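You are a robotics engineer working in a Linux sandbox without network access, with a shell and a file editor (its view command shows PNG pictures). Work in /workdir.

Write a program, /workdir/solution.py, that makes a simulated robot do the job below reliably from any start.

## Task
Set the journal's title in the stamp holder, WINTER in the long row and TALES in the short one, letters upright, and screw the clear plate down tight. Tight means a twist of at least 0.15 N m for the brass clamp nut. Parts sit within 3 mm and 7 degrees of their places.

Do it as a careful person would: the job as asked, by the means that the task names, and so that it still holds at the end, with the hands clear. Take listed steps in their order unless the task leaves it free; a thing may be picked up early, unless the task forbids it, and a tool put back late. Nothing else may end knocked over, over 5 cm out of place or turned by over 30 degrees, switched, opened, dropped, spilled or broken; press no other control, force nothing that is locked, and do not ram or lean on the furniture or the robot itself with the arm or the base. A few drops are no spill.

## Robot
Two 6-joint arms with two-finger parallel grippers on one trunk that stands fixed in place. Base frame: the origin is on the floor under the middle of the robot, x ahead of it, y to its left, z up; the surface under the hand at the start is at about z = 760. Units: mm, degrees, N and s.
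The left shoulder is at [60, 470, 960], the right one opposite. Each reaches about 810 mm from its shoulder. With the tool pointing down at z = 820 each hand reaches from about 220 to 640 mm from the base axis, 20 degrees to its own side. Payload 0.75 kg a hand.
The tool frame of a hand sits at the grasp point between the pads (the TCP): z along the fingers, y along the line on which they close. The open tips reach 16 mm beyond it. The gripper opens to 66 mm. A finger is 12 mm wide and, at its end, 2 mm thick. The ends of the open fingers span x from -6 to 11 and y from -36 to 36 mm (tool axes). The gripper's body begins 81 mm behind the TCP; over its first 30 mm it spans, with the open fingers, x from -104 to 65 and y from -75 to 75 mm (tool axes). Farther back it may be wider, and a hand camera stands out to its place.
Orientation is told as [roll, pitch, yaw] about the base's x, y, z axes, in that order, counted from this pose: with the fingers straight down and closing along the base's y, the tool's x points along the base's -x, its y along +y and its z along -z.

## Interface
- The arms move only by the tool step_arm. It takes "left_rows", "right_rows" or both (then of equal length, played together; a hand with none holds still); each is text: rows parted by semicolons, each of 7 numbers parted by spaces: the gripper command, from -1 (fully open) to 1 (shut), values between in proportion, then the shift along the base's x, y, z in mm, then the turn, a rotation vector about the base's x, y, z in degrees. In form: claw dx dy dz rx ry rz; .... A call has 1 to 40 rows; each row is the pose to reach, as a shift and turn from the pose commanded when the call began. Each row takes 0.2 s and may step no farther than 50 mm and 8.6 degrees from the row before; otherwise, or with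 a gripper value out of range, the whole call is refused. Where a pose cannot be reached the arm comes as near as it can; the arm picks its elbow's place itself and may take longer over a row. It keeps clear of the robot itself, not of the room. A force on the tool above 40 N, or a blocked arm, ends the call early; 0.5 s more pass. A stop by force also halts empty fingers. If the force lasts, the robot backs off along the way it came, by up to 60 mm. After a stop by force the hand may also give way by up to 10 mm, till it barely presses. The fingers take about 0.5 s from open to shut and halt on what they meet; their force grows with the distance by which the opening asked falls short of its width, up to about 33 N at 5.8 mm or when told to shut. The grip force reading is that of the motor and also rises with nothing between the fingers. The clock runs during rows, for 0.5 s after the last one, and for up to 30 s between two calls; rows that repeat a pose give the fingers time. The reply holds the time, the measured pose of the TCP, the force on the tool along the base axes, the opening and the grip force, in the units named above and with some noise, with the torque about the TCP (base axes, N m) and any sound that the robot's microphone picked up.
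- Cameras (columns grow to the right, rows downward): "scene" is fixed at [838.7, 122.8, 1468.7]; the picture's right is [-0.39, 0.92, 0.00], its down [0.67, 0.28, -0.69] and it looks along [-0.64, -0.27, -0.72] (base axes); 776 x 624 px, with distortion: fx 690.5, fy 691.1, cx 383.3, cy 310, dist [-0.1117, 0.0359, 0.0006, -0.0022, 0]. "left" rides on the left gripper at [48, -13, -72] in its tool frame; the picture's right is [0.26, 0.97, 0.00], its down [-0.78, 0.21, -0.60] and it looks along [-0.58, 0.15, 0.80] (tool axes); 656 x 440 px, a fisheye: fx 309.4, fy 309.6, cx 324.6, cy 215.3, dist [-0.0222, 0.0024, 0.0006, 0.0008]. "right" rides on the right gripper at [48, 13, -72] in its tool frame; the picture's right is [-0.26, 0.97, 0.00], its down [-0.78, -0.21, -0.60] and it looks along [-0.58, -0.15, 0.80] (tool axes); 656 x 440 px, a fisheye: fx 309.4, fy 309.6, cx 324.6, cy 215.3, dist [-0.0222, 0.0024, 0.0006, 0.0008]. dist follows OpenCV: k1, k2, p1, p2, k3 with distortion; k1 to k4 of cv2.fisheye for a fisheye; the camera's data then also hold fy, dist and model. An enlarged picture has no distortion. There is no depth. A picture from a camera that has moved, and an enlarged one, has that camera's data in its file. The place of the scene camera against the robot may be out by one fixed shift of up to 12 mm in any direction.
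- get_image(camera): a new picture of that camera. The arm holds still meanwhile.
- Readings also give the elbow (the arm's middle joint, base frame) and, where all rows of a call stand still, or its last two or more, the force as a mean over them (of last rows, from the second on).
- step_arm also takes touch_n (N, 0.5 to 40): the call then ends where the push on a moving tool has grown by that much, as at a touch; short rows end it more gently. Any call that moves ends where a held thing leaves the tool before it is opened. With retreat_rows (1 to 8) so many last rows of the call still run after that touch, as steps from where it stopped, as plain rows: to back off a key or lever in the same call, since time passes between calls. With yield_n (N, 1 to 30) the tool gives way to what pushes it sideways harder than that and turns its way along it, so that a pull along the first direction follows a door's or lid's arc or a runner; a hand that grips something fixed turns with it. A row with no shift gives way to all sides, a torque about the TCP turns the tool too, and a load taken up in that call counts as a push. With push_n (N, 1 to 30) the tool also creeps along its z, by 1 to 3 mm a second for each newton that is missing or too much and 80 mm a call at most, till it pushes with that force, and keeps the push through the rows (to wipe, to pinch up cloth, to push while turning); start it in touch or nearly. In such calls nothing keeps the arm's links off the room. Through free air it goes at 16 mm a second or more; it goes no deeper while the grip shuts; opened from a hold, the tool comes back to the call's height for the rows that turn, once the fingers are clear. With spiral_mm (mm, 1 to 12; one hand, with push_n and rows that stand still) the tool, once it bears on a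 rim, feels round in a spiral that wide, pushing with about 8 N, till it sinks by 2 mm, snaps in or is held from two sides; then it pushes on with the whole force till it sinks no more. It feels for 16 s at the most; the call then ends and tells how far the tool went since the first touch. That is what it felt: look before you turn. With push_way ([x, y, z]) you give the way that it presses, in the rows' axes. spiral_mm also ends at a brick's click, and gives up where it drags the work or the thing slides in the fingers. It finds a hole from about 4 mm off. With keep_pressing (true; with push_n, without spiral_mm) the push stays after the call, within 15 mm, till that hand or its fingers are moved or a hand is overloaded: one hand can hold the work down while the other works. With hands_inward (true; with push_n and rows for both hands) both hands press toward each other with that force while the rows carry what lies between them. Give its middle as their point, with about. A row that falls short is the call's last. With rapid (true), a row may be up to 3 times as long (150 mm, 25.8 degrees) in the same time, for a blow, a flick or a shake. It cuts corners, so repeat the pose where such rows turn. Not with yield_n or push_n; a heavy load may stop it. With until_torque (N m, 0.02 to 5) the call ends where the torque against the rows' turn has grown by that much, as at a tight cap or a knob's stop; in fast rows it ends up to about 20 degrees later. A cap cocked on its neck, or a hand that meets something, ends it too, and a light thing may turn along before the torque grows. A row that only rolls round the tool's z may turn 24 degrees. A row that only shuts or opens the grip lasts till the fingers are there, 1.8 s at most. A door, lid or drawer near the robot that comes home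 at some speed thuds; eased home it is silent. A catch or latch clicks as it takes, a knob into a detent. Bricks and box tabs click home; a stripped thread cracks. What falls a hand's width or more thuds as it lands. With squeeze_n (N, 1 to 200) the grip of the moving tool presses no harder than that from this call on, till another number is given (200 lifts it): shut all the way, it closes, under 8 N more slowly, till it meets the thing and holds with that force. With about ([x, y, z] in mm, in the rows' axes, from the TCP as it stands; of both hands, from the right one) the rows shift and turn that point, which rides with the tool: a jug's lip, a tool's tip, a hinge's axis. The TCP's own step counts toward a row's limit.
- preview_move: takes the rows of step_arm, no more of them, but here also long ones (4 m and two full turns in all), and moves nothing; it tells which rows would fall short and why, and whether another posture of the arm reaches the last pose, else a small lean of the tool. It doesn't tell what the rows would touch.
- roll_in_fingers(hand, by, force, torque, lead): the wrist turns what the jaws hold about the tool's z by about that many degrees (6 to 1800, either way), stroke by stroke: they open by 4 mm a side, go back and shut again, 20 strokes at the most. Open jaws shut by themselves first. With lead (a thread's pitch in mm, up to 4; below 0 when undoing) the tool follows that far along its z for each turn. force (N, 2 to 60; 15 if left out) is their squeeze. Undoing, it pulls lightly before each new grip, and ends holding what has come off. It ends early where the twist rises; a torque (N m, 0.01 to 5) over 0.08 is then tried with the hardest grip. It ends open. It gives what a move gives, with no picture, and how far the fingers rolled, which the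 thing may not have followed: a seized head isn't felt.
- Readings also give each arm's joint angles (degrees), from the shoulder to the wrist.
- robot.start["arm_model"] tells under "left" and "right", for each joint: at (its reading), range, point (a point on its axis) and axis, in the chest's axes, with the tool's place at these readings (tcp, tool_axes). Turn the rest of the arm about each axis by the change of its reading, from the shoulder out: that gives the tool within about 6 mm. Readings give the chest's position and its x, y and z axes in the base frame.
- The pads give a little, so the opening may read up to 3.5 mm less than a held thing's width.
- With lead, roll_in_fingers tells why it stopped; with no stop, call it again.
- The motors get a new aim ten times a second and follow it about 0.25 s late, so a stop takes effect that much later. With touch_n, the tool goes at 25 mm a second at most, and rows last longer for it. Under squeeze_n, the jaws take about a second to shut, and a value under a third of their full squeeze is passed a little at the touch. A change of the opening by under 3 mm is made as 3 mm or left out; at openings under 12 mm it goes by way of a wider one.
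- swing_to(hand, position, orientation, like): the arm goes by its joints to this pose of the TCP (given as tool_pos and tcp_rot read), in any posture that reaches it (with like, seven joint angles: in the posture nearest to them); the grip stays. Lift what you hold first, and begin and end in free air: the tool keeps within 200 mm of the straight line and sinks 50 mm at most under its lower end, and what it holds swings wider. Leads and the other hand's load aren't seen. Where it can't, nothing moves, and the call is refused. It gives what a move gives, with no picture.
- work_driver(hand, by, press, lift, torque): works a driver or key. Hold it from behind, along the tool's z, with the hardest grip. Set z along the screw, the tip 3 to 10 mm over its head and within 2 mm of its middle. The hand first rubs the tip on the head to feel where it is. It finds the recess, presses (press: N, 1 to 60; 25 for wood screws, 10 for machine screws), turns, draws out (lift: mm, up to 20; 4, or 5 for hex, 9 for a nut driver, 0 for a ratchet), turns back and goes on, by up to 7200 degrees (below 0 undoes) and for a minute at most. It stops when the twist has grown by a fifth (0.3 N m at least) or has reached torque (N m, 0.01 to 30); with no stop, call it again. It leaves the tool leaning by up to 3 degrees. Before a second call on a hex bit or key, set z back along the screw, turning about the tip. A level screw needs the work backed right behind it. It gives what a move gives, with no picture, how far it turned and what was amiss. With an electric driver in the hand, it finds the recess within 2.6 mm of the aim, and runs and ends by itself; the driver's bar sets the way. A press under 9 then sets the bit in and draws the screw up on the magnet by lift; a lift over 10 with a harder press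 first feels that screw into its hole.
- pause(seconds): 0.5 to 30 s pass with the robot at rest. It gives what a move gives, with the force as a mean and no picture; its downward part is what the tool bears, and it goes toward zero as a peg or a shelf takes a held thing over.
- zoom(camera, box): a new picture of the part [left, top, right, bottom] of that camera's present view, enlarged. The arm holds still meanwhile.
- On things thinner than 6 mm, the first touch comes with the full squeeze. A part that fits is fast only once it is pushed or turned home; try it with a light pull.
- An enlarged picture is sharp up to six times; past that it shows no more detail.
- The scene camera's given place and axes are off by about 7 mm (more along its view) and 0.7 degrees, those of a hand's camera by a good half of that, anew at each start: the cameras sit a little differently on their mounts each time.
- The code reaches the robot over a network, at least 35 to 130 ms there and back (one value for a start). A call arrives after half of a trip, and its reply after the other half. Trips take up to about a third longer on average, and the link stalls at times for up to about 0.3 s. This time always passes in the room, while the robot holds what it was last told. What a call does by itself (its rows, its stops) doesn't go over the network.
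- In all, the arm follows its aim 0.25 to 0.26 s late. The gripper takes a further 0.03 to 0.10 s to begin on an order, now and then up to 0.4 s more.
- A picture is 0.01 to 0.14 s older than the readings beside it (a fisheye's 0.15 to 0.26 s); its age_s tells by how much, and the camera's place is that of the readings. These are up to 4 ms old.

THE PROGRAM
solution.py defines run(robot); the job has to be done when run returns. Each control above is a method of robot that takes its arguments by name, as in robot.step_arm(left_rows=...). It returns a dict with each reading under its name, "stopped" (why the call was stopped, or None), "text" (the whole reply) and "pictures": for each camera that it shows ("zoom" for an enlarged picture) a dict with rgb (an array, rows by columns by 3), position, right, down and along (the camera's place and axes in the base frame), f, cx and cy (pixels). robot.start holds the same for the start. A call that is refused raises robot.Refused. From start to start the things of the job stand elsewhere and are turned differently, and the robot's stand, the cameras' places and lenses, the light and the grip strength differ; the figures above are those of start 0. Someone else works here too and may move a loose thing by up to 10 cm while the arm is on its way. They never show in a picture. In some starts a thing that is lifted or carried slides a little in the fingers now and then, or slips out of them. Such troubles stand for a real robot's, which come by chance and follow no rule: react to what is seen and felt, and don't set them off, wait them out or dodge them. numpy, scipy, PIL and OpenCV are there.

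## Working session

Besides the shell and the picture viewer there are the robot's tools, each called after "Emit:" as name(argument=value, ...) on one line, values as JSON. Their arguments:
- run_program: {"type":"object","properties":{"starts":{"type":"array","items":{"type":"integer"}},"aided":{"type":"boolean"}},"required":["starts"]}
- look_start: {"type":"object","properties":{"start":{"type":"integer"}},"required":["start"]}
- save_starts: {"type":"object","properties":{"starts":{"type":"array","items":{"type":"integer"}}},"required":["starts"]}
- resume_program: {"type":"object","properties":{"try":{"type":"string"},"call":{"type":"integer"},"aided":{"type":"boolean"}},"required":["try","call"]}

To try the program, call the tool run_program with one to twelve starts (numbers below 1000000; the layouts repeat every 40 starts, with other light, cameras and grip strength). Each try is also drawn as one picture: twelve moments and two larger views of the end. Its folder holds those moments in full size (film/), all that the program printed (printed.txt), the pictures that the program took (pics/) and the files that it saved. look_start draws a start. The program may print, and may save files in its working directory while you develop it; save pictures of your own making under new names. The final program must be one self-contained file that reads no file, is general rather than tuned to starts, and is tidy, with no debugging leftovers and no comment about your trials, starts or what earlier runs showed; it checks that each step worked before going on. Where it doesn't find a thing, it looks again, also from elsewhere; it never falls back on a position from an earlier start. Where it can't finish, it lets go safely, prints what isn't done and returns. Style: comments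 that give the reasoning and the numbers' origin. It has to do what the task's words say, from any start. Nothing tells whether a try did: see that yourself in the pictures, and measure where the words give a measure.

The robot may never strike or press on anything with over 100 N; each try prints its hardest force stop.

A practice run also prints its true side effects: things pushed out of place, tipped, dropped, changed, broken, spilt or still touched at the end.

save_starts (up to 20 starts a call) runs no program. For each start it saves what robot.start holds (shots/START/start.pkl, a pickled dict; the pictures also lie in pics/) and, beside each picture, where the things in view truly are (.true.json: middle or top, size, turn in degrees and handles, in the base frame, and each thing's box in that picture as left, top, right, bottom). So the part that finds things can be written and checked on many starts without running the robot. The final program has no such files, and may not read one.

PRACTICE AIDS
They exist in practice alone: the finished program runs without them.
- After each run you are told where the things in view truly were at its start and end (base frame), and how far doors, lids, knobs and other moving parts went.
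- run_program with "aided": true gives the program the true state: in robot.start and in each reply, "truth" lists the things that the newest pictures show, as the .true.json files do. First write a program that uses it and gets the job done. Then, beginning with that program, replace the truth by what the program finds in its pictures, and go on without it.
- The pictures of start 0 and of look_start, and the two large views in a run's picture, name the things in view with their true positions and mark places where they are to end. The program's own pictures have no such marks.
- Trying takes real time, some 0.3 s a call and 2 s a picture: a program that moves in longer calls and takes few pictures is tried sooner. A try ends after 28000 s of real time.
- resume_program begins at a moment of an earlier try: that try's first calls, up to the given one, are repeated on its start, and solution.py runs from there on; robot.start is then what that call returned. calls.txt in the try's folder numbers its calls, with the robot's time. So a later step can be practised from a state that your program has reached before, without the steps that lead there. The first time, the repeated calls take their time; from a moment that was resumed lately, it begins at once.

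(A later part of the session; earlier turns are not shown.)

```bash
cd /workdir; cat src/a_base.py src/b_view.py
```

```text
"""Set WINTER / TALES in the stamp holder and screw the clear plate down.

The arms' readings are out by several degrees, so both arms first calibrate
themselves on pictures of the table. From then on everything is measured with
the hand cameras, right before it is touched. Lengths are in mm, angles in
degrees, and a pose is a 4 x 4 matrix in the base frame.
"""
import copy
import functools
import itertools

import cv2
import numpy as np
from scipy.optimize import least_squares
from scipy.spatial.transform import Rotation

TABLE = 760.0                       # height of the table, from the task


class Trouble(Exception):
    """A step did not work out; the message says what was seen or felt."""


# ---------------------------------------------------------------- geometry

def turn(vector):
    return Rotation.from_rotvec(np.radians(vector)).as_matrix()


def turn_of(rotation):
    return np.degrees(Rotation.from_matrix(rotation).as_rotvec())


def about(axis, angle):
    """Rotation about the x (0), y (1) or z (2) axis."""
    i, j = (axis + 1) % 3, (axis + 2) % 3
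    rotation = np.eye(3)
    rotation[i, i] = rotation[j, j] = np.cos(np.radians(angle))
    rotation[j, i] = np.sin(np.radians(angle))
    rotation[i, j] = -rotation[j, i]
    return rotation


def pose(position=(0, 0, 0), rotation=np.eye(3)):
    matrix = np.eye(4)
    matrix[:3, :3], matrix[:3, 3] = rotation, position
    return matrix


def flat(x, y, z, yaw):
    return pose((x, y, z), about(2, yaw))


def raised(frame, height):
    return pose((0, 0, height)) @ frame


def inverse(frame):
    return pose(-frame[:3, :3].T @ frame[:3, 3], frame[:3, :3].T)


def at(frame, points):
    return np.asarray(points, float) @ frame[:3, :3].T + frame[:3, 3]


def length(vector):
    return np.linalg.norm(vector, axis=-1)


def unit(vector):
    return vector / (length(vector)[..., None] + 1e-12)


def angle_of(y, x):
    return np.degrees(np.arctan2(y, x))


def arc_of(cosine):
    return np.degrees(np.arccos(np.clip(cosine, -1, 1)))


def yaw_of(frame):
    return angle_of(frame[1, 0], frame[0, 0])


def wrapped(angle, period=360):
    return (angle + period / 2) % period - period / 2


def apart(a, b):
    """Distance of two poses, as seen from above."""
    return length(a[:2, 3] - b[:2, 3])


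def corners(xs, ys, zs):
    return np.array(list(itertools.product(xs, ys, zs)), float)
# ---------------------------------------------------------------- pictures

# Channels of a picture. The colour ones are log ratios, so that shadows and
# exposure drop out and a colour cast is a mere offset. Against the table, wood
# reads 0.5 in WARM, the stamps' rubber 0.8 in RED and brass 0.3 in YELLOW.
LIGHT, WARM, RED, YELLOW = range(4)


def sample(image, pixels, outside=0):
    grid = pixels.reshape(-1, pixels.shape[-2], 2).astype(np.float32)
    values = cv2.remap(image, grid, None, cv2.INTER_LINEAR,
                       borderMode=cv2.BORDER_CONSTANT, borderValue=outside)
    return values.reshape(pixels.shape[:-1])


def disc(radius):
    return cv2.getStructuringElement(cv2.MORPH_ELLIPSE, (2 * int(radius) + 1,) * 2)


class View:
    """An enlarged (so undistorted) hand picture and the place of its camera."""

    def __init__(self, picture, arm):
        self.f = picture["f"]
        self.centre = np.array([picture["cx"], picture["cy"]])
        # The offset of 12 grey levels keeps grain in dark parts out of the ratios.
        r, g, b = cv2.split(cv2.GaussianBlur(picture["rgb"].astype(np.float32), (0, 0), 0.8) + 12)
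        warm, red = np.log(r / b), np.log(r / g)
        # Wood is 2.2 times as WARM as it is RED, so it drops out of YELLOW.
        self.channels = [(r + g + b) / 3, warm, red, warm - 2.2 * red]
        self.arm, self.joints, self.width = arm, arm.joints, arm.width
        self.place()

    def place(self, tool=None):
        """Takes the camera's place from the arm's present calibration."""
        self.tool = self.arm.tool_at(self.joints) if tool is None else tool
        self.camera = self.tool @ self.arm.mount
        self.eye = self.camera[:3, 3]
        self.hidden = self.mask([at(self.tool, part) for part in finger_hulls(self.width)], 3)

    def unmasked(self):
        """The same view, for a held thing, which may lie in front of the fingers."""
        view = copy.copy(self)
        view.hidden = np.zeros_like(self.hidden)
        return view

    def depth(self, points):
        return (points - self.eye) @ self.camera[:3, 2]

    def pixels(self, points):
        local = (points - self.eye) @ self.camera[:3, :3]
        return self.centre + self.f * local[..., :2] / np.maximum(local[..., 2:], 1)

    def rays(self, pixels):
        """Lines of sight in the camera's own axes."""
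        slope = (np.asarray(pixels, float) - self.centre) / self.f
        return np.concatenate([slope, np.ones_like(slope[..., :1])], -1)

    def on_level(self, pixels, height):
        return meet_level(self.camera, self.rays(pixels), height)

    def shows(self, points):
        return sample(self.hidden, self.pixels(points), 1) == 0

    def values(self, channel, points):
        return sample(self.channels[channel], self.pixels(points))

    def blobs(self, mask, least):
        """The pixels (column, row) of each connected part of a mask outside the fingers."""
        _, parts, stats, _ = cv2.connectedComponentsWithStats(np.uint8(mask & (self.hidden == 0)))
        return [np.argwhere(parts[y:y + h, x:x + w] == part)[:, ::-1] + (x, y)
                for part, (x, y, w, h, area) in enumerate(stats) if part and area >= least]

    def mask(self, bodies, grow=0):
        """The pixels covered by convex bodies, each given by its corners."""
        mask = np.zeros(self.channels[LIGHT].shape, np.uint8)
        for points in bodies:
            sixteenths = np.clip(self.pixels(points) * 16, -2e5, 2e5).round().astype(np.int32)
            cv2.fillConvexPoly(mask, cv2.convexHull(sixteenths), 1, cv2.LINE_8, 4)
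        return cv2.dilate(mask, disc(grow))


def meet_level(camera, rays, height):
    rays = rays @ camera[:3, :3].T
    return camera[:3, 3] + rays * (height - camera[2, 3]) / np.minimum(rays[..., 2:], -0.05)


def level_grid(middle, half, step, height):
    """Points of a level square; x runs along the columns and y along the rows."""
    steps = np.arange(-half, half + step / 2, step)
    return np.stack(np.broadcast_arrays(middle[0] + steps, middle[1] + steps[:, None], height), -1)


# An edge model is a table of sample points on an object. Its columns: the point,
# the edge's direction, the side on which the channel is higher (zeros: either
# side), the channel.

def edge(start, end, higher, channel, step=1.5, trim=1.0):
    start, end = np.asarray(start, float), np.asarray(end, float)
    span, along = length(end - start), unit(end - start)
    count = int(max(0, span - 2 * trim) / step) + 1
    stations = np.linspace(trim, span - trim, count) if count > 1 else np.array([span / 2])
    return np.c_[start + stations[:, None] * along, np.tile(np.r_[along, higher, channel], (count, 1))]


def outline(view, frame, body, channel, sign=1, step=1.5):
    """The silhouette of a convex body; sign tells if the channel is higher inside."""
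    hull = cv2.convexHull(view.pixels(at(frame, body)).astype(np.float32), returnPoints=False)[:, 0]
    eye, rows = at(inverse(frame), view.eye), []
    for a, b in zip(body[hull], body[np.roll(hull, 1)]):
        inward = unit(np.cross(a - eye, b - eye))
        inward *= np.sign(inward @ (body.mean(0) - eye))
        rows.append(edge(a, b, sign * inward, channel, step, trim=min(1, length(a - b) / 2)))
    return np.vstack(rows)


def project_edges(view, frame, edges):
    """Pixels of the sample points, and their normals toward the higher side."""
    pixels = view.pixels(at(frame, edges[:, :3]))
    along, higher = (view.pixels(at(frame, edges[:, :3] + 0.1 * edges[:, i:i + 3])) - pixels
                     for i in (3, 6))
    normals = unit(along)[:, ::-1] * (1, -1)
    return pixels, normals * np.where(np.sum(higher * normals, 1) < 0, -1, 1)[:, None]


def find_edges(view, frame, edges, reach, hidden):
    """Looks along each normal, up to reach pixels, for the step in the channel.

    Returns the steps' pixels, the normals, weights (0 where there is no step),
    and which points are in view at all.
    """
    pixels, normals = project_edges(view, frame, edges)
    shifts = np.arange(-reach - 2, reach + 3)
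    across = pixels[:, None] + normals[:, None] * shifts[:, None]
    profiles = np.zeros(across.shape[:2], np.float32)
    for channel in np.unique(edges[:, 9]).astype(int):
        rows = edges[:, 9] == channel
        beside = 1.5 * normals[rows, None, ::-1] * (1, -1)
        values = sum(sample(view.channels[channel], across[rows] + k * beside) for k in (-1, 0, 1)) / 3
        profiles[rows] = values / (values.mean(1, keepdims=True) + 1) if channel == LIGHT else values
    slopes = profiles[:, 2:] - profiles[:, :-2]
    slopes = np.where(edges[:, 6:9].any(1)[:, None], slopes, abs(slopes))
    blind = cv2.dilate(sample(hidden, across, 1), np.ones((1, 5), np.uint8))[:, 2:-2] > 0
    before, middle, after = slopes[:, :-2], slopes[:, 1:-1], slopes[:, 2:]
    # 0.04 is about three times the grain's share in a slope.
    peaks = (middle >= before) & (middle > after) & (middle > 0.04) & ~blind
    merit = peaks * np.sqrt(abs(middle)) * np.exp(-0.7 * (shifts[2:-2] / reach) ** 2)
    best = np.arange(len(edges)), merit.argmax(1)
    a, b, c = before[best], middle[best], after[best]
    shift = best[1] - reach + peaks[best] * 0.5 * (a - c) / np.minimum(a - 2 * b + c, -1e-6)
    seen = ~blind[:, reach] & (view.depth(at(frame, edges[:, :3])) > 15)
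    return pixels + normals * shift[:, None], normals, seen * peaks[best] * np.clip(b / 0.16, 0, 1), seen


def fit(views, frame, model, slack, reaches, covers=()):
    """Moves a pose till the model's edges lie on those in the views.

    model(view, pose) gives the edges, slack how far each of the three shifts and
    three turns (object axes) may be expected to go, reaches the search ranges in
    mm, one per round, and covers any bodies that hide part of the object.
    Returns the pose, the share of edge points that fit, and their number.
    """
    start, stiffness = frame, 1 / np.square(slack)
    hiddens = [view.hidden | view.mask(covers, 2) for view in views]
    for reach in reaches:
        sightings = []
        for view, hidden in zip(views, hiddens):
            edges = model(view, frame)
            pixels = max(2, round(reach * view.f / length(frame[:3, 3] - view.eye)))
            sightings.append((view, edges[:, :3], pixels, *find_edges(view, frame, edges, pixels, hidden)))
        for iteration in range(4):
            back = inverse(frame) @ start
            matrix, pull = np.diag(stiffness), stiffness * np.r_[back[:3, 3], turn_of(back[:3, :3])]
            fitting = visible = 0
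            for view, points, pixels, targets, normals, weights, seen in sightings:
                local = at(inverse(view.camera) @ frame, points)
                misses = np.sum((targets - view.pixels(at(frame, points))) * normals, 1)
                slopes = np.c_[normals, -np.sum(normals * local[:, :2], 1) / local[:, 2]]
                slopes = slopes * view.f / local[:, 2:] @ view.camera[:3, :3].T @ frame[:3, :3]
                slopes = np.c_[slopes, np.radians(np.cross(points, slopes))]
                trust = 0.5 * weights / (1 + (misses / max(0.7, pixels / (2 + iteration))) ** 2) ** 2
                matrix, pull = matrix + slopes.T * trust @ slopes, pull + slopes.T @ (trust * misses)
                fitting, visible = fitting + np.sum((weights > 0) & (abs(misses) < 1.6)), visible + seen.sum()
            change = np.linalg.solve(matrix, pull)
            frame = frame @ pose(change[:3], turn(change[3:]))
    return frame, fitting / max(visible, 1), fitting


def plan_view(views, middle, half, step, height):
    """The views merged into one picture from above, of things at that height.

    Returns its grid of points, its channels (the table reads about 0 in all),
    and where anything was seen. The steepest view of a spot counts most.
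    """
    grid = level_grid(middle, half, step, height)
    maps, weights = np.zeros((4, *grid.shape[:2])), np.zeros(grid.shape[:2])
    for view in views:
        weight = view.shows(grid) * (view.depth(grid) > 15) * unit(view.eye - grid)[..., 2] ** 20
        light = np.log(np.maximum(view.values(LIGHT, grid), 12) / np.percentile(view.channels[LIGHT], 80))
        maps += weight * np.array([light] + [view.values(channel, grid) - view.arm.cast[channel]
                                             for channel in (WARM, RED, YELLOW)])
        weights += weight
    return grid, (maps / np.maximum(weights, 1e-12)).astype(np.float32), weights > 1e-4


def best_match(grid, maps, pattern, half, yaws, method=cv2.TM_CCOEFF_NORMED):
    """Where a pattern correlates best with maps from above, as (pose, correlation).

    pattern(x, y) gives one array per map, for points up to half from its middle.
    """
    step = grid[0, 1, 0] - grid[0, 0, 0]
    margin = round(half / step)
    patch = level_grid((0, 0), margin * step, step, 0.0)
    padded = [np.pad(values, margin) for values in maps]
    # A faint chequer gives blank parts a defined (and low) correlation.
    padded = [np.float32(values + 0.02 * (np.indices(values.shape).sum(0) % 2)) for values in padded]
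    best = None, -1
    for yaw in yaws:
        x, y, _ = np.moveaxis(patch @ about(2, yaw), -1, 0)
        scores = np.mean([cv2.matchTemplate(values, np.float32(template), method)
                          for values, template in zip(padded, pattern(x, y))], 0)
        place = np.unravel_index(scores.argmax(), scores.shape)
        if scores[place] > best[1]:
            best = flat(*grid[place], yaw), scores[place]
    return best


def within(x, y, half_x, half_y):
    return (abs(x) < half_x) & (abs(y) < half_y)
```

```bash
cd /workdir; cat src/c1_labels.py src/c2_holder.py src/c3_parts.py
```

```text
# ---------------------------------------------------------------- stamps

# A stamp is 14 x 14 x 42 mm. Its frame is in the middle of the label on its top,
# x to the letter's right, y to its head.
STAMP = corners((-7, 7), (-7, 7), (-42, 0))
WOOD = corners((-7, 7), (-7, 7), (-38, 0))
RUBBER = corners((-6, 6), (-6, 6), (-42, -38))
LABEL = 6.1                         # half the label's width, measured
TURNABLE = "HINOS"                  # letters that read the same upside down
# Outlines of the printed letters, traced in sixtieths of LABEL; a hole follows "|".
GLYPHS = {
    "A": "-40,-41 -24,-41 -17,-20 16,-20 24,-41 40,-41 9,41 -10,41 | -13,-7 12,-7 0,30",
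    "D": "-35,41 -35,-41 0,-41 14,-38 24,-32 33,-21 38,-2 36,14 30,27 21,35 10,40 | -19,28 "
         "2,28 13,24 20,14 22,1 20,-12 14,-22 4,-28 -19,-28",
    "E": "-31,41 -31,-41 34,-41 34,-28 -15,-28 -15,-6 28,-6 28,7 -15,7 -15,28 31,28 31,41",
    "H": "-34,41 -34,-41 -18,-41 -18,-6 18,-6 18,-41 34,-41 34,41 18,41 18,8 -18,8 -18,41",
    "I": "-9,41 -9,-41 8,-41 8,41",
    "L": "-28,41 -28,-41 32,-41 32,-28 -12,-28 -12,41",
    "N": "-35,41 -35,-41 -21,-41 -21,22 15,-41 34,-41 34,41 20,41 20,-22 -16,41",
    "O": "0,40 -16,37 -29,29 -37,16 -39,0 -36,-17 -28,-30 -16,-37 0,-40 15,-37 28,-29 36,-16 "
         "39,0 36,16 28,29 15,37 | 0,28 12,25 20,15 23,0 20,-15 12,-25 0,-28 -13,-25 -21,-15 "
         "-24,0 -21,15 -13,25",
    "P": "-32,41 -32,-41 -16,-41 -16,-12 7,-12 20,-8 30,-1 35,14 32,28 23,37 8,41 | -16,28 "
         "5,28 14,26 18,15 15,5 6,1 -16,1",
    "R": "-35,41 -35,-41 -20,-41 -20,-10 2,-10 19,-41 37,-41 17,-7 29,1 35,16 31,31 21,38 8,41 "
         "| -20,28 6,28 15,25 19,16 16,7 7,3 -20,3",
    "S": "-24,35 -30,28 -32,16 -29,7 -19,0 13,-9 18,-15 17,-24 6,-30 -11,-28 -20,-18 -35,-20 "
         "-27,-34 -11,-41 10,-41 22,-36 30,-29 34,-18 30,-5 20,3 -12,12 -17,19 -12,28 0,30 "
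         "10,28 16,20 31,23 25,35 12,41 -8,41",
    "T": "-35,41 -35,28 -9,28 -9,-41 8,-41 8,28 34,28 34,41",
    "W": "-41,30 -26,-31 -12,-31 0,16 11,-31 25,-31 41,30 30,30 18,-17 6,30 -6,30 -19,-17 "
         "-30,30",
}


def ring(points, sign, channel, step):
    """Edges round a level loop about the origin; sign tells if the channel is higher inside."""
    return np.vstack([edge(a, b, -sign * unit((a + b) * (1, 1, 0)), channel, step, min(0.6, length(a - b) / 2))
                      for a, b in zip(points, np.roll(points, -1, 0))])


def label_picture(letter):
    """Paper (1) and ink (0), at 16 pixels a millimetre."""
    loops = [np.array([point.split(",") for point in loop.split()], float) * LABEL / 60
             for loop in GLYPHS[letter].split("|")]
    sixteenths = [((loop * 16 + 159.5) * 16).round().astype(np.int32) for loop in loops]
    picture = cv2.fillPoly(np.ones((320, 320), np.float32), sixteenths, 0, cv2.LINE_8, 4)
    return cv2.GaussianBlur(picture, (0, 0), 4)


def label_border(view, frame):
    """Colour tells paper from wood in any light, but is blurred: it serves only from close by."""
    close = view.f / length(frame[:3, 3] - view.eye) > 5.5
    return BORDERS[WARM if close else LIGHT]


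SQUARE = np.array([(-1.0, -1, 0), (1, -1, 0), (1, 1, 0), (-1, 1, 0)])
BORDERS = {LIGHT: ring(LABEL * SQUARE, 1, LIGHT, 0.5), WARM: ring(LABEL * SQUARE, -1, WARM, 0.5)}
LABEL_PICTURES = {letter: label_picture(letter) for letter in GLYPHS}
LABEL_GRID = level_grid((0, 0), 5.2, 0.4, 0.0)


def printed(letter, points):
    return sample(LABEL_PICTURES[letter], points[..., :2] * 16 + 159.5)


def normalised(values):
    values = values.ravel() - values.mean()
    return values / (length(values) + 1e-9)


def ink_moments(points):
    """The ink's middle, and its size as a share of a typical letter's (3.2 mm rms)."""
    middle = points.mean(0)
    return middle, np.sqrt(np.mean(length(points - middle) ** 2)) / 3.2


def letter_bank():
    """Every letter at every sixth degree, centred and scaled by its ink."""
    keys, patterns, fine = [], [], level_grid((0, 0), 5, 0.1, 0.0)
    for letter in GLYPHS:
        middle, size = ink_moments(fine[printed(letter, fine) < 0.5])
        for yaw in range(0, 360, 6):
            keys.append((yaw, middle, size))
            patterns.append(normalised(printed(letter, middle + size * LABEL_GRID @ about(2, yaw))))
    return keys, np.array(patterns)


BANK_KEYS, BANK_PATTERNS = letter_bank()
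SQUARE_KEYS = list(itertools.product(GLYPHS, range(0, 360, 90)))
SQUARE_PATTERNS = np.array([normalised(printed(letter, LABEL_GRID @ about(2, yaw)))
                            for letter, yaw in SQUARE_KEYS])


def ink_map(view, distance):
    """Brightness as a share of that round about (strokes are under 3.5 mm wide): no shadows."""
    light = view.channels[LIGHT]
    return light / cv2.morphologyEx(light, cv2.MORPH_CLOSE, disc(1.75 * view.f / distance))


def read_square(view, ink, frame):
    """What a label at that pose shows, as (likeness, letter, the letter's turn on it)."""
    scores = SQUARE_PATTERNS @ normalised(sample(ink, view.pixels(at(frame, LABEL_GRID))))
    return scores.max(), *SQUARE_KEYS[scores.argmax()]


def standing_stamps(view):
    """The upright stamps in a view, as (letter, pose, merit). A label's size gives its height."""
    height, found = TABLE + 46, []
    ink = ink_map(view, view.eye[2] - height)
    for pixels in view.blobs(ink < 0.62, 20):
        middle, size = ink_moments(view.on_level(pixels, height))
        # Beyond a slant of 42 degrees a label on a stamp's side would pass for its top.
        if not 0.6 < size < 1.5 or arc_of(unit(view.eye - middle)[2]) > 42:
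            continue
        scores = BANK_PATTERNS @ normalised(sample(ink, view.pixels(middle + size * LABEL_GRID)))
        for index in np.argsort(-scores)[:8]:
            if scores[index] < 0.65:
                break
            yaw, glyph_middle, glyph_size = BANK_KEYS[index]
            guess = flat(*view.eye + (middle - view.eye) * glyph_size / size, yaw) @ pose(-glyph_middle)
            frame, share, count = fit([view], guess, label_border, (3, 3, 20, 0.1, 0.1, 20),
                                      (0.8, 0.8, 0.4))
            likeness, letter, turned = read_square(view, ink, frame)
            # True readings have a likeness of 0.9 and more.
            if likeness > 0.85 and share > 0.7 and count > 65:
                # A stamp stands on the table (42), the rack (58) or something between.
                if 35 < frame[2, 3] - TABLE < 64:
                    found.append((letter, flat(*frame[:3, 3], yaw_of(frame) + turned), count))
                break
    return found


def lying(x, y, z, yaw):
    """The pose of a stamp that lies with its middle there and its top toward the yaw."""
    return flat(x, y, z, yaw) @ pose((21, 0, 0), about(1, 90))


def is_lying(frame):
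    return frame[2, 2] < 0.5


def middle_of(frame):
    return at(frame, (0, 0, -21))


def lying_edges(view, frame):
    return np.vstack([outline(view, frame, np.vstack([WOOD, RUBBER]), WARM, step=1.2),
                      outline(view, frame, RUBBER, RED, step=1.2)])


def lying_stamps(view, standing):
    """The stamps on their side in a view, as (None, pose, merit): each has a red end."""
    found, covers = [], [at(frame, STAMP) for frame in standing]
    scale = view.f / (view.eye[2] - TABLE)
    red = (view.channels[RED] > view.arm.cast[RED] + 0.55) & (view.mask(covers, 2.5 * scale) == 0)
    for pixels in view.blobs(red, 6 * scale ** 2):
        foot, size = ink_moments(view.on_level(pixels, TABLE + 10))
        if size > 2.5 or length(foot - view.eye) > 330:
            continue
        best = None, 0, 0
        for yaw in range(0, 360, 15):
            guess = lying(*foot[:2], TABLE + 7, yaw) @ pose((0, 0, 19))
            # Only where the body would lie on something of wood's colour.
            if np.median(view.values(WARM, at(guess, corners([-7], (-4, 0, 4), (-34, -27, -20))))) \
                    > view.arm.cast[WARM] + 0.25:
                best = max(best, fit([view], guess, lying_edges, (8, 6, 6, 12, 0.1, 0.1),
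                                     (4, 3, 1.5, 0.6), covers), key=lambda result: result[2])
        frame, share, count = best
        if share > 0.6 and count > 60 and 2 < middle_of(frame)[2] - TABLE < 38:
            found.append((None, lying(*middle_of(frame), angle_of(frame[1, 2], frame[0, 2])), count))
    return found


def held_stamp(view, expected):
    """The pose of the stamp in the fingers, by its label, or None.

    Between the pads it can only slide in their plane and swing about their line.
    """
    view, ink = view.unmasked(), ink_map(view, length(expected[:3, 3] - view.eye))
    pinch = view.tool @ pose(PINCH)
    guesses = [pinch @ pose((x, 0, z), about(1, swing)) @ inverse(pinch) @ expected
               for x in range(-9, 10) for z in range(-9, 13, 3) for swing in range(-32, 33, 8)]
    guesses.sort(key=lambda guess: -read_square(view, ink, guess)[0])
    slack = np.r_[3, 3, 3, 1.5 + 15 * abs(view.tool[:3, 1] @ expected[:3, :3])]
    for guess in guesses[:6]:
        frame, share, _ = fit([view], guess, label_border, slack, (1.0, 0.6, 0.3))
        if share > 0.8 and read_square(view, ink, frame)[0] > 0.85:
            return frame
    return None
# ---------------------------------------------------------------- the holder

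# The holder's frame lies on the table under its middle, x in reading direction and
# y toward the long row, at the back. All sizes are measured on its pictures.
PITCH, ROW, POCKET = 17.1, 18.0, 7.3       # pocket spacing, rows' offset, half a pocket
FLOOR, RAILS, STUD_TOP = 8.0, 26.0, 67.5
STUD_X = 75.0
TITLE = [(letter, (index - (len(word) - 1) / 2) * PITCH, y)
         for word, y in (("WINTER", ROW), ("TALES", -ROW)) for index, letter in enumerate(word)]
STUDS = [corners((x - 3, x + 3), (-3, 3), (6, STUD_TOP)) for x in (-STUD_X, STUD_X)]
HOLDER = [corners((-95, 95), (-45, 45), (0, 8)), corners((-62, 62), (-34, 34), (0, RAILS))] + STUDS


def holder_creases():
    """Edges of the chamfers round the pockets; the channel column numbers their kinds."""
    rows = []
    for kind, (y, z) in enumerate([(34, 24.5), (32.5, 26), (26.8, 26), (25.3, 24.5), (10.7, 24.5), (9.2, 26)]):
        for side in (0, 1):
            line = (-1) ** side * y
            rows.append(edge((-60, line, z), (60, line, z), (0, 1, 0), 2 * kind + side, 3))
    for kind, (x, z) in enumerate([(POCKET, 23.5), (-POCKET, 23.5), (8.5, 24.7), (-8.5, 24.7)]):
        for _, middle, y in TITLE:
            rows.append(edge((middle + x, y - 6, z), (middle + x, y + 6, z), (1, 0, 0), 12 + kind, 2))
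    for kind, (x, z) in enumerate([(62, 23.5), (-62, 23.5), (60.8, 24.7), (-60.8, 24.7)]):
        for y in (ROW, -ROW):
            rows.append(edge((x, y - 6, z), (x, y + 6, z), (1, 0, 0), 16 + kind, 1))
    return np.vstack(rows)


CREASES = holder_creases()


def holder_pattern(x, y):
    """Dark pockets in a brown block on a grey base."""
    block, base = within(x, y, 62, 34), within(x, y, 95, 45)
    pockets = sum(within(x - px, y - py, POCKET, POCKET) for _, px, py in TITLE)
    return -0.3 * base - 0.4 * block - 0.6 * pockets, 0.5 * block - 0.15 * base


def spot_holder(views, middle, half):
    grid, maps, _ = plan_view(views, middle, half, 2.0, TABLE + RAILS - 4)
    frame, score = best_match(grid, maps[:2], holder_pattern, 100, range(0, 360, 4))
    return raised(frame, 4 - RAILS), score


def fit_holder(views, frame, reach, covers=()):
    """Refines the holder's pose within reach; returns it with the creases' mean contrast.

    Which side of a crease is brighter depends on the light, but is the same for
    all creases of one kind. So slopes are summed by kind before their sign is dropped.
    """
    kinds = CREASES[:, 9].astype(int)
    sights = []
    for view in views:
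        pixels, normals = project_edges(view, frame, CREASES)
        hidden = cv2.dilate(view.hidden | view.mask(covers), disc(8))
        shown = sample(hidden, pixels[None], 1)[0] == 0
        sights.append((view, np.log(view.channels[LIGHT]), CREASES[shown, :3], normals[shown], kinds[shown]))
    count = sum(len(sight[2]) for sight in sights)

    def contrast(move):
        total = 0
        for view, light, points, normals, kinds in sights:
            if len(points):
                pixels = view.pixels(at(frame @ flat(*move), points))
                after, before = sample(light, np.array([pixels + normals, pixels - normals]))
                total += abs(np.bincount(kinds, np.clip(after - before, -0.15, 0.15))).sum()
        return total / max(count, 1)

    def best(move, *spans):
        return max((move + step for step in corners_of(spans)), key=contrast)

    def corners_of(spans):
        return np.array(list(itertools.product(*spans)))

    shifts, move = np.arange(-reach, reach + 0.1, 0.4), np.zeros(4)
    for _ in range(2):
        move = best(move, [0], shifts, [0], np.arange(-reach, reach + 0.1, 0.5) * 0.7)
        move = best(move, shifts, [0], [0], [0])
    for step in (0.4, 0.4, 0.2, 0.2, 0.1, 0.1):
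        near = (-step, 0, step)
        move = best(move, near, near, 2 * np.array(near) if len(views) > 1 else [0], near)
    return frame @ flat(*move), contrast(move)


def label_edges(places):
    """An edge model of the labels of the stamps in some pockets."""
    def model(view, frame):
        border = label_border(view, raised(frame, FLOOR + 42))[::2]
        return np.vstack([border + np.r_[x, y, FLOOR + 42, np.zeros(7)] for x, y in places])
    return model
# ---------------------------------------------------------------- rack, plate and nuts

# Each has its frame in the middle of its top, x along its length. Sizes as measured.
RACK = corners((-88, 88), (-66, 66), (-16, 0))
PLATE = corners((-90, 90), (-27, 27), (-6, 0))
CIRCLE = np.array([about(2, angle)[:, 0] for angle in range(0, 360, 10)])
NUT = np.vstack([11.7 * CIRCLE, 11.7 * CIRCLE - (0, 0, 14)])
BORE = 4.0
PLATE_HOLE = 4.5


def find_rack(views, stamps):
    """The wooden slab round which most stamps stand."""
    middle = np.median([frame[:3, 3] for frame in stamps], 0)
    grid, maps, _ = plan_view(views, middle, 180, 2.0, TABLE + 16)
    frame, _ = best_match(grid, [np.clip(maps[WARM], 0, 0.35)], lambda x, y: [within(x, y, 88, 66)],
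                              104, range(0, 180, 3))
    frame, share, _ = fit(views, frame, lambda view, frame: outline(view, frame, RACK, WARM, step=3),
                          (4, 4, 0.1, 0.01, 0.01, 3), (5, 3, 1.5), [at(stamp, STAMP) for stamp in stamps])
    return frame if share > 0.5 else None


def plate_edges(view, frame):
    """The plate tints what lies under it grey, except through its holes."""
    holes = [ring(PLATE_HOLE * CIRCLE[::2], 1, WARM, 1.5) + np.r_[x, 0, -3, np.zeros(7)] for x in (-STUD_X, STUD_X)]
    return np.vstack([outline(view, frame, PLATE, WARM, -1, 1.5)])


def find_plate(views, middle, half):
    grid, maps, _ = plan_view(views, middle, half, 2.0, TABLE + 19)

    def pattern(x, y):
        # Only a narrow rim counts, and as much as the plate itself.
        plate, rim = within(x, y, 89, 26), within(x, y, 95, 33) & ~within(x, y, 91, 28)
        return [rim / rim.sum() - plate / plate.sum()]
    frame, score = best_match(grid, [np.clip(maps[WARM], 0, 0.4)], pattern, 100, range(0, 180, 3), cv2.TM_CCORR)
    frame, share, _ = fit(views, raised(frame, 3), plate_edges, (4, 4, 4, 0.1, 0.1, 3), (5, 3, 1.5, 0.7))
    return frame if share > 0.5 else None


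def nut_edges(view, frame):
    return np.vstack([outline(view, frame, NUT, YELLOW, step=2)])


def nuts_in(view):
    """The nuts in a view, as (None, pose, merit)."""
    found, scale = [], view.f / (view.eye[2] - TABLE)
    brass = cv2.GaussianBlur(view.channels[YELLOW], (0, 0), 0.7 * scale) > view.arm.cast[YELLOW] + 0.2
    for pixels in view.blobs(brass, 150 * scale ** 2):
        middle, size = ink_moments(view.on_level(pixels, TABLE + 11))
        if size < 4.5:
            frame, share, count = fit([view], pose(middle + (0, 0, 7)), nut_edges,
                                      (6, 6, 6, 0.1, 0.1, 0.1), (4, 2, 1))
            if share > 0.55 and count > 25:
                found.append((None, frame, count))
    return found


def merged(sightings, spacing):
    """One (letter, pose) per thing: the best sighting, at the mean place of those near it."""
    things = []
    for letter, frame, _ in sorted(sightings, key=lambda sighting: -sighting[2]):
        if all(apart(frame, other) > spacing for _, other in things):
            places = [other[:3, 3] for name, other, _ in sightings if name == letter and apart(frame, other) < 6]
            things.append((letter, pose(np.mean(places, 0), frame[:3, :3])))
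    return things


def open_table(views):
    """Points of the table, each with its distance from anything that is not bare table."""
    grid, maps, seen = plan_view(views, (400, -100), 300, 2.0, TABLE)
    light, warm, red = (cv2.medianBlur(values, 5) for values in maps[:3])
    # Shadows take less than 1 off the light; the robot's own stand is darker.
    bare = seen & (light > -1) & (abs(warm) < 0.2) & (abs(red) < 0.12)
    room = 2.0 * cv2.distanceTransform(np.pad(np.uint8(bare), 1), cv2.DIST_L2, 5)[1:-1, 1:-1]
    return grid[::8, ::8].reshape(-1, 3), room[::8, ::8].ravel()
```

```bash
cd /workdir; cat src/d_arm.py
```

```text
# ---------------------------------------------------------------- the arms

# Links, from robot.start["arm_model"]: the upper arm has a crank at the elbow.
UPPER_ARM, CRANK, FOREARM, HAND = 300.0, 59.55, 300.0, 199.8
# Joint ranges kept to: inside the model's, and clear of the stretched elbow
# and the straight wrist, where small moves of the tool need large ones.
JOINT_LOW = np.array([-150, -80, 24, -110, 22, -166])
JOINT_HIGH = np.array([150, 65, 165, 110, 120, 166])
# A soft joint rests DROOP beyond its command and trails it by FRICTION either way.
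# The second rows count per unit of load (mm that the hand sinks per degree of
# the joint). All fitted to some 200 free moves, which then end within about 1 mm.
DROOP = np.array([[0, -0.31, 0.36, 0, 0, 0], [0, 0.18, 0, 0.26, 0.32, 0]])
FRICTION = np.array([[0.1, 0.07, 0.44, 0.1, 0.18, 0.14], [0, 0.09, 0, 0, 0, 0]])
FINE_JOINTS = [1, 3, 4, 5]
FINGERS_DOWN = np.diag([-1.0, 1.0, -1.0])
# The hand cameras in their tool frames, from the task.
MOUNTS = {"left": pose((48, -13, -72), turn((-31.2, -24.01, 72.45))),
          "right": pose((48, 13, -72), turn((-25.7, -33.38, 100.78)))}
# Parts of the hand picture to enlarge: 56 degrees wide ahead of the fingers,
# and 40 degrees wide round their tips.
WIDE, CLOSE = [198, 10, 458, 270], [228, 50, 428, 250]
WIDE_OPEN = 66.0
# The fingers toe in, so they hold with their tips, whose middle is at PINCH.
PINCH = np.array([3.4, 0, 16.2])
# At this height of the TCP a hanging stamp clears the studs by 15 mm.
CRUISE = TABLE + 126


def overhead(tool):
    return raised(tool, max(0, CRUISE - tool[2, 3]))


def finger_hulls(width):
    """Convex parts of both fingers in the tool frame, measured on silhouettes."""
    blade = np.vstack([corners((-1.54, 8.41), (-0.07, 1.67), [16.2]),
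                       corners((-30, 21.1), (8.9, 33.9), [-52])])
    root = corners((-30, 19), (12, 70), (-30, -52))
    return [(part + (0, width / 2, 0)) * (1, side, 1) for part in (blade, root) for side in (1, -1)]


def filled(part, spacing):
    """Points all through a body with eight corners."""
    cell = part.reshape(2, 2, 2, 3)
    for axis in range(3):
        count = int(length(np.diff(cell, axis=axis)).max() / spacing) + 2
        cell = np.linspace(cell.take(0, axis), cell.take(1, axis), count, axis=axis)
    return cell.reshape(-1, 3)


@functools.cache
def hand_points(opening):
    """The fingers, their carriages, the camera and (as the task gives it) the gripper's body."""
    behind = [corners((-30, 20), (-75, 75), (-52, -81)), corners((25, 68), (-35, 35), (-59, -81)),
              corners((-104, 65), (-75, 75), (-81, -111))]
    return np.vstack([filled(part, 6) for part in finger_hulls(opening)[:2]]
                     + [filled(part, 10) for part in finger_hulls(opening)[2:] + behind])


def meets_stand(tool):
    """The arms stand on a slab; preview_move keeps the hand 180 mm ahead or 870 mm high."""
    x, _, z = at(tool, hand_points(WIDE_OPEN)).T
    return np.any((x < 185) & (z < 872))


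class Arm:
    """One arm. Poses are true ones: the calibration is applied both ways."""

    def __init__(self, robot, side):
        self.robot, self.side = robot, side
        self.shoulder = np.add(robot.start["chest position"],
                               robot.start["arm_model"][side]["point"][1]).round()
        self.errors, self.mount = np.zeros((3, 6)), MOUNTS[side]
        self.opening, self.cast, self.trim = WIDE_OPEN, np.zeros(4), np.zeros(6)
        self.aim, self.command, self.drift = None, None, 0
        self.read(robot.start)

    def forward(self, joints):
        waist = about(2, joints[0])
        forearm = waist @ about(1, joints[1] + joints[2])
        hand = forearm @ about(2, joints[3]) @ about(1, joints[4]) @ about(2, joints[5])
        elbow = self.shoulder + waist @ about(1, joints[1]) @ (CRANK, 0, UPPER_ARM)
        return pose(elbow + FOREARM * forearm[:, 2] + HAND * hand[:, 2], hand)

    def solve(self, tool):
        """Joint angles for a tool pose, with the elbow up and the wrist unflipped."""
        wrist = tool[:3, 3] - HAND * tool[:3, 2] - self.shoulder
        span, upper = length(wrist), np.hypot(CRANK, UPPER_ARM)
        waist, lean = angle_of(wrist[1], wrist[0]), angle_of(length(wrist[:2]), wrist[2])
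        shoulder = (lean - angle_of(CRANK, UPPER_ARM)
                    - arc_of((upper ** 2 + span ** 2 - FOREARM ** 2) / (2 * upper * span)))
        forearm = lean + arc_of((FOREARM ** 2 + span ** 2 - upper ** 2) / (2 * FOREARM * span))
        hand = (about(2, waist) @ about(1, forearm)).T @ tool[:3, :3]
        return np.array([waist, shoulder, forearm - shoulder, angle_of(hand[1, 2], hand[0, 2]),
                         arc_of(hand[2, 2]), angle_of(hand[2, 1], -hand[2, 0])])

    def misreading(self, joints):
        """A joint's true angle less its reading: an offset and a wave of two per turn."""
        phase = np.radians(2 * joints)
        return self.errors[0] + self.errors[1] * np.sin(phase) + self.errors[2] * np.cos(phase)

    def tool_at(self, joints):
        return self.forward(joints + self.misreading(joints))

    def joints_for(self, tool):
        joints = self.solve(tool)
        return joints - self.misreading(joints - self.errors[0])

    def reaches(self, tool):
        """Whether a pose can be reached from above."""
        return all(np.all((JOINT_LOW < joints) & (joints < JOINT_HIGH))
                   for joints in map(self.joints_for, (overhead(tool), tool))) and not meets_stand(tool)

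    def read(self, reply):
        rotation = Rotation.from_euler("xyz", reply[self.side + "_tcp_rot"], degrees=True)
        self.joints = self.solve(pose(reply[self.side + "_tool_pos"],
                                      rotation.as_matrix() @ FINGERS_DOWN))
        self.width = reply[self.side + "_gripper_width"]
        self.reply = reply

    @property
    def tool(self):
        return self.tool_at(self.joints)

    def levers(self, joints, point):
        """How far a point of the tool goes per degree of each joint."""
        return np.array([at(self.forward(joints + step), point) for step in np.eye(6)]) \
            - at(self.forward(joints), point)

    def command_for(self, joints, sense):
        """The command under which joints that move in that sense (or 0) get there."""
        load = -self.levers(joints, (-10, 0, -120))[:, 2]
        return joints - DROOP[0] - DROOP[1] * load + sense * (FRICTION[0] + FRICTION[1] * load)

    def anchor(self):
        """Rows count from the last command, so make that known with an absolute move."""
        self.aim, self.trim = raised(self.tool, 2), np.zeros(6)
        self.swing(self.command_for(self.joints_for(self.aim), 0))

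    def swing(self, command):
        tool, self.command = self.forward(command), command
        angles = Rotation.from_matrix(tool[:3, :3] @ FINGERS_DOWN).as_euler("xyz", degrees=True)
        self.read(self.robot.swing_to(hand=self.side, position=tool[:3, 3].tolist(),
                                      orientation=angles.tolist(),
                                      like=list(self.reply[self.side + "_joint angles"])))
        self.drift = 0

    def send(self, commands):
        """Plays joint commands as rows of step_arm."""
        for first in range(0, len(commands), 40):
            batch, origin = commands[first:first + 40], self.forward(self.command)
            rows = [np.r_[1 - 2 * self.opening / WIDE_OPEN, tool[:3, 3] - origin[:3, 3],
                          turn_of(tool[:3, :3] @ origin[:3, :3].T)]
                    for tool in map(self.forward, batch)]
            text = ";".join(" ".join(f"{value:.3f}" for value in row) for row in rows)
            self.read(self.robot.step_arm(**{self.side + "_rows": text}))
            self.command, self.drift = batch[-1], self.drift + 0.012
            reason = self.reply["stopped"] or next((key for key in self.reply if "out of reach" in key), None)
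            if reason:
                self.anchor()
                raise Trouble(f"the {self.side} arm did not get there: {reason}")

    def line(self, start, goal, step):
        """Poses along a straight line. The hand turns as the joints would turn it,
        which keeps the twist joint inside its range."""
        a, b = self.solve(start), self.solve(goal)
        hands = [self.forward(a + (b - a) * t)[:3, :3] for t in np.linspace(0, 1, 7)]
        swing = sum(length(turn_of(p.T @ q)) for p, q in zip(hands, hands[1:]))
        count = int(max(length(goal[:3, 3] - start[:3, 3]) / step, swing / 5.5)) + 1
        return [pose(start[:3, 3] + (goal[:3, 3] - start[:3, 3]) * t,
                     self.forward(a + (b - a) * t)[:3, :3]) for t in np.arange(1, count + 1) / count]

    def glide(self, *legs):
        """Follows legs (pose, mm per row), leading each moving joint by its friction.

        The lead is taken off at the end, or the joints would creep on.
        """
        commands, last, sense = [], self.joints_for(self.aim) + self.trim, np.zeros(6)
        for goal, step in legs:
            for tool in self.line(self.aim, goal, step):
                joints = self.joints_for(tool) + self.trim
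                moving = abs(joints - last) > 0.06
                sense, last = np.where(moving, np.sign(joints - last), sense), np.where(moving, joints, last)
                commands.append(self.command_for(joints, sense))
            self.aim = goal
        self.send(commands + [commands[-1], self.command_for(joints, 0)])

    def travel(self, goal):
        """Up, across and down to a pose, above everything on the table."""
        self.trim = np.zeros(6)
        self.glide((overhead(self.aim), 12), (overhead(goal), 28), (goal, 12))
        # The robot's idea of the last command creeps away from ours with every call.
        if self.drift > 0.12:
            self.swing(self.command)

    def park(self):
        self.travel(pose((300, 0.77 * self.shoulder[1], TABLE + 200), FINGERS_DOWN))

    def settle(self, goal, point=PINCH, tolerance=0.9, yaw_tolerance=1.0):
        """Comes down to a pose in free air, again and again till a point of the tool is there.

        What it misses by is trimmed off the shoulder and the wrist, whose steps are
        finer than the waist's. The trim stays for the way further down.
        """
        for attempt in range(6):
            self.glide((raised(goal, 9), 8), (goal, 4))
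            # The height scatters most and matters least, so it is trimmed by half only.
            miss = (at(goal, point) - at(self.tool, point)) * (1, 1, 0.5)
            yaw = turn_of(goal[:3, :3] @ self.tool[:3, :3].T)[2]
            yaws = [turn_of(self.forward(self.joints + step)[:3, :3] @ self.forward(self.joints)[:3, :3].T)[2]
                    for step in np.eye(6)]
            effects = np.c_[self.levers(self.joints, point), yaws][FINE_JOINTS]
            self.trim[FINE_JOINTS] += 0.6 * np.clip(np.linalg.solve(effects.T, np.r_[miss, yaw]), -0.8, 0.8)
            if length(miss[:2]) < tolerance and abs(miss[2]) < 2 and abs(yaw) < yaw_tolerance:
                return
        if length(miss) > 5:
            raise Trouble(f"the {self.side} hand stays {length(miss):.0f} mm off its place")

    def lower(self, goal, step=4.0):
        """Straight down to a pose, or till something is met; returns the height left.

        Friction hides light touches from the force reading, but the arm is a spring of
        1.5 N a mm, and in free air it sticks for 6 mm at most: staying further behind
        its aim means a touch, of some 10 N.
        """
        while (left := self.tool[2, 3] - goal[2, 3]) > 1.5:
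            behind = self.tool[2, 3] - self.aim[2, 3]
            if behind > 6.5:
                self.aim = raised(self.aim, behind - 0.5)
                self.send([self.command_for(self.joints_for(self.aim) + self.trim, 0)])
                break
            self.glide((raised(goal, left - behind - np.clip(min(step, 8 - behind), 2, max(left, 2))), 4.1))
        return left

    def stir(self, radius):
        """Bears down with some 5 N and goes round, so that a part caught on an edge slips in."""
        middle = raised(self.aim, -3.5)
        self.glide(*[(pose(radius * side) @ middle, 4) for side in CIRCLE[np.arange(0, 60, 6) % 36]], (middle, 4))

    def grip(self, opening):
        """Sets the fingers' gap; 0 shuts them with full force."""
        self.opening = opening
        self.send([self.command] * 3)

    def look(self, box=WIDE):
        # A picture is up to 0.26 s old, so the arm must have been still for longer.
        self.read(self.robot.pause(seconds=0.5))
        return View(self.robot.zoom(camera=self.side, box=box)["pictures"]["zoom"], self)

    def vantages(self, point, distance, headings, tilts=(-15, 0, -30, 15)):
        """Reachable tool poses that have a point in the middle of the WIDE view.

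        At no tilt the fingers point down and the view slants by 23 degrees toward
        the heading; a negative tilt makes it steeper.
        """
        sight = at(self.mount, distance * np.array([0, -0.24, 0.97]))
        for tilt, heading in itertools.product(tilts, headings):
            rotation = about(2, heading) @ about(1, -tilt) @ FINGERS_DOWN
            tool = pose(point - rotation @ sight, rotation)
            if self.reaches(tool):
                yield tool


# ---------------------------------------------------------------- calibration

def table_features(view):
    """SIFT features of the table's pattern: their lines of sight and descriptors."""
    step = 0.5
    grid = level_grid(view.on_level(np.array([[328, 328]]), TABLE)[0], 190, step, TABLE)
    light = view.values(LIGHT, grid)
    pattern = np.clip(128 + 600 * (light / (cv2.GaussianBlur(light, (0, 0), 12) + 1) - 1), 0, 255)
    usable = view.shows(grid) & (length(grid - view.eye) < 340) & (view.values(WARM, grid) < 0.5)
    keys, descriptors = cv2.SIFT_create(900, contrastThreshold=0.008).detectAndCompute(
        pattern.astype(np.uint8), cv2.erode(usable.astype(np.uint8), disc(8)))
    points = grid[0, 0] + step * np.array([(*key.pt, 0) for key in keys]).reshape(-1, 3)
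    return points, view.rays(view.pixels(points)), descriptors


def table_matches(views):
    """Per pair of views, the lines of sight to the same spots of the table."""
    features, matches = [table_features(view) for view in views], []
    for i, j in itertools.combinations(range(len(views)), 2):
        (points_i, rays_i, looks_i), (points_j, rays_j, looks_j) = features[i], features[j]
        # Uncalibrated views disagree by up to 45 mm, less than the pattern's repeat.
        near = length(points_i[:, None] - points_j) < 45
        if near.sum() < 50:
            continue
        pairs = np.array([(found[0].queryIdx, found[0].trainIdx) for found in
                          cv2.BFMatcher().knnMatch(looks_i, looks_j, 2, near.astype(np.uint8))
                          if len(found) == 2 and found[0].distance < 0.75 * found[1].distance])
        if len(pairs) < 8:
            continue
        a, b = points_i[pairs[:, 0], :2].copy(), points_j[pairs[:, 1], :2].copy()
        _, agree = cv2.estimateAffine2D(a, b, ransacReprojThreshold=1.2)
        if agree is not None and agree.sum() >= 8:
            pairs = pairs[agree[:, 0] > 0][:60]
            matches.append((i, j, rays_i[pairs[:, 0]], rays_j[pairs[:, 1]]))
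    return matches


def find_fingers(arm, views):
    """Shifts the camera's mount till the fingers' outline lies on that in the views."""
    def model(view, frame):
        edges = np.vstack([outline(view, frame, blade, LIGHT, -1, 1.0)
                           for blade in finger_hulls(view.width)[:2]])
        return edges[edges[:, 2] > -10]

    for view in views:
        view.place(np.eye(4))
        view.hidden[:] = 0
    fingers, share, _ = fit(views, np.eye(4), model, (4, 4, 7, 0.01, 0.01, 0.01), (9, 5, 2, 1, 0.5))
    if share > 0.5:
        arm.mount = inverse(fingers) @ arm.mount
    for view in views:
        view.place()
    return share


def table_colour(views):
    """The table's channels in one camera: it is the brighter half of what is seen."""
    values = np.hstack([[channel[::8, ::8].ravel() for channel in view.channels] for view in views])
    return np.median(values[:, values[LIGHT] > np.median(values[LIGHT])], 1)


def calibrate(arms, views):
    """Fits the joints' errors and the cameras' turn so that all views agree on the table.

    Returns the median disagreement that is left.
    """
    for arm in arms:
        own = [view for view in views if view.arm is arm]
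        find_fingers(arm, own)
        arm.cast = table_colour(own)
    mounts, matches = [arm.mount for arm in arms], table_matches(views)
    # Expected sizes of the offsets, the waves and the mount's turn, as measured.
    spread = np.r_[1.2, 0.5, 0.5, 3, 1.5, 3, [0.3] * 12, [0.4] * 3]

    def disagreement(values):
        for arm, mount, errors in zip(arms, mounts, values.reshape(len(arms), -1) * spread):
            arm.errors = errors[:18].reshape(3, 6)
            arm.mount = pose(PINCH, turn(errors[18:])) @ pose(-PINCH) @ mount
        cameras = [view.arm.tool_at(view.joints) @ view.arm.mount for view in views]
        return np.vstack([meet_level(cameras[i], a, TABLE) - meet_level(cameras[j], b, TABLE)
                          for i, j, a, b in matches])[:, :2]

    def misfit(values, scale):
        # Wrong matches count for little, but the expected sizes count in full: they
        # alone tell an offset of the twist joint from a turn of the camera.
        misses = disagreement(values).ravel() / scale
        return np.r_[np.sign(misses) * np.sqrt(np.log1p(misses ** 2)), 0.7 * values]

    values = np.zeros(len(arms) * len(spread))
    for scale in (6, 1.5, 0.4):
        values = least_squares(misfit, values, args=(scale,), max_nfev=12).x
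    left = np.median(length(disagreement(values)))
    for view in views:
        view.place()
    return left
```

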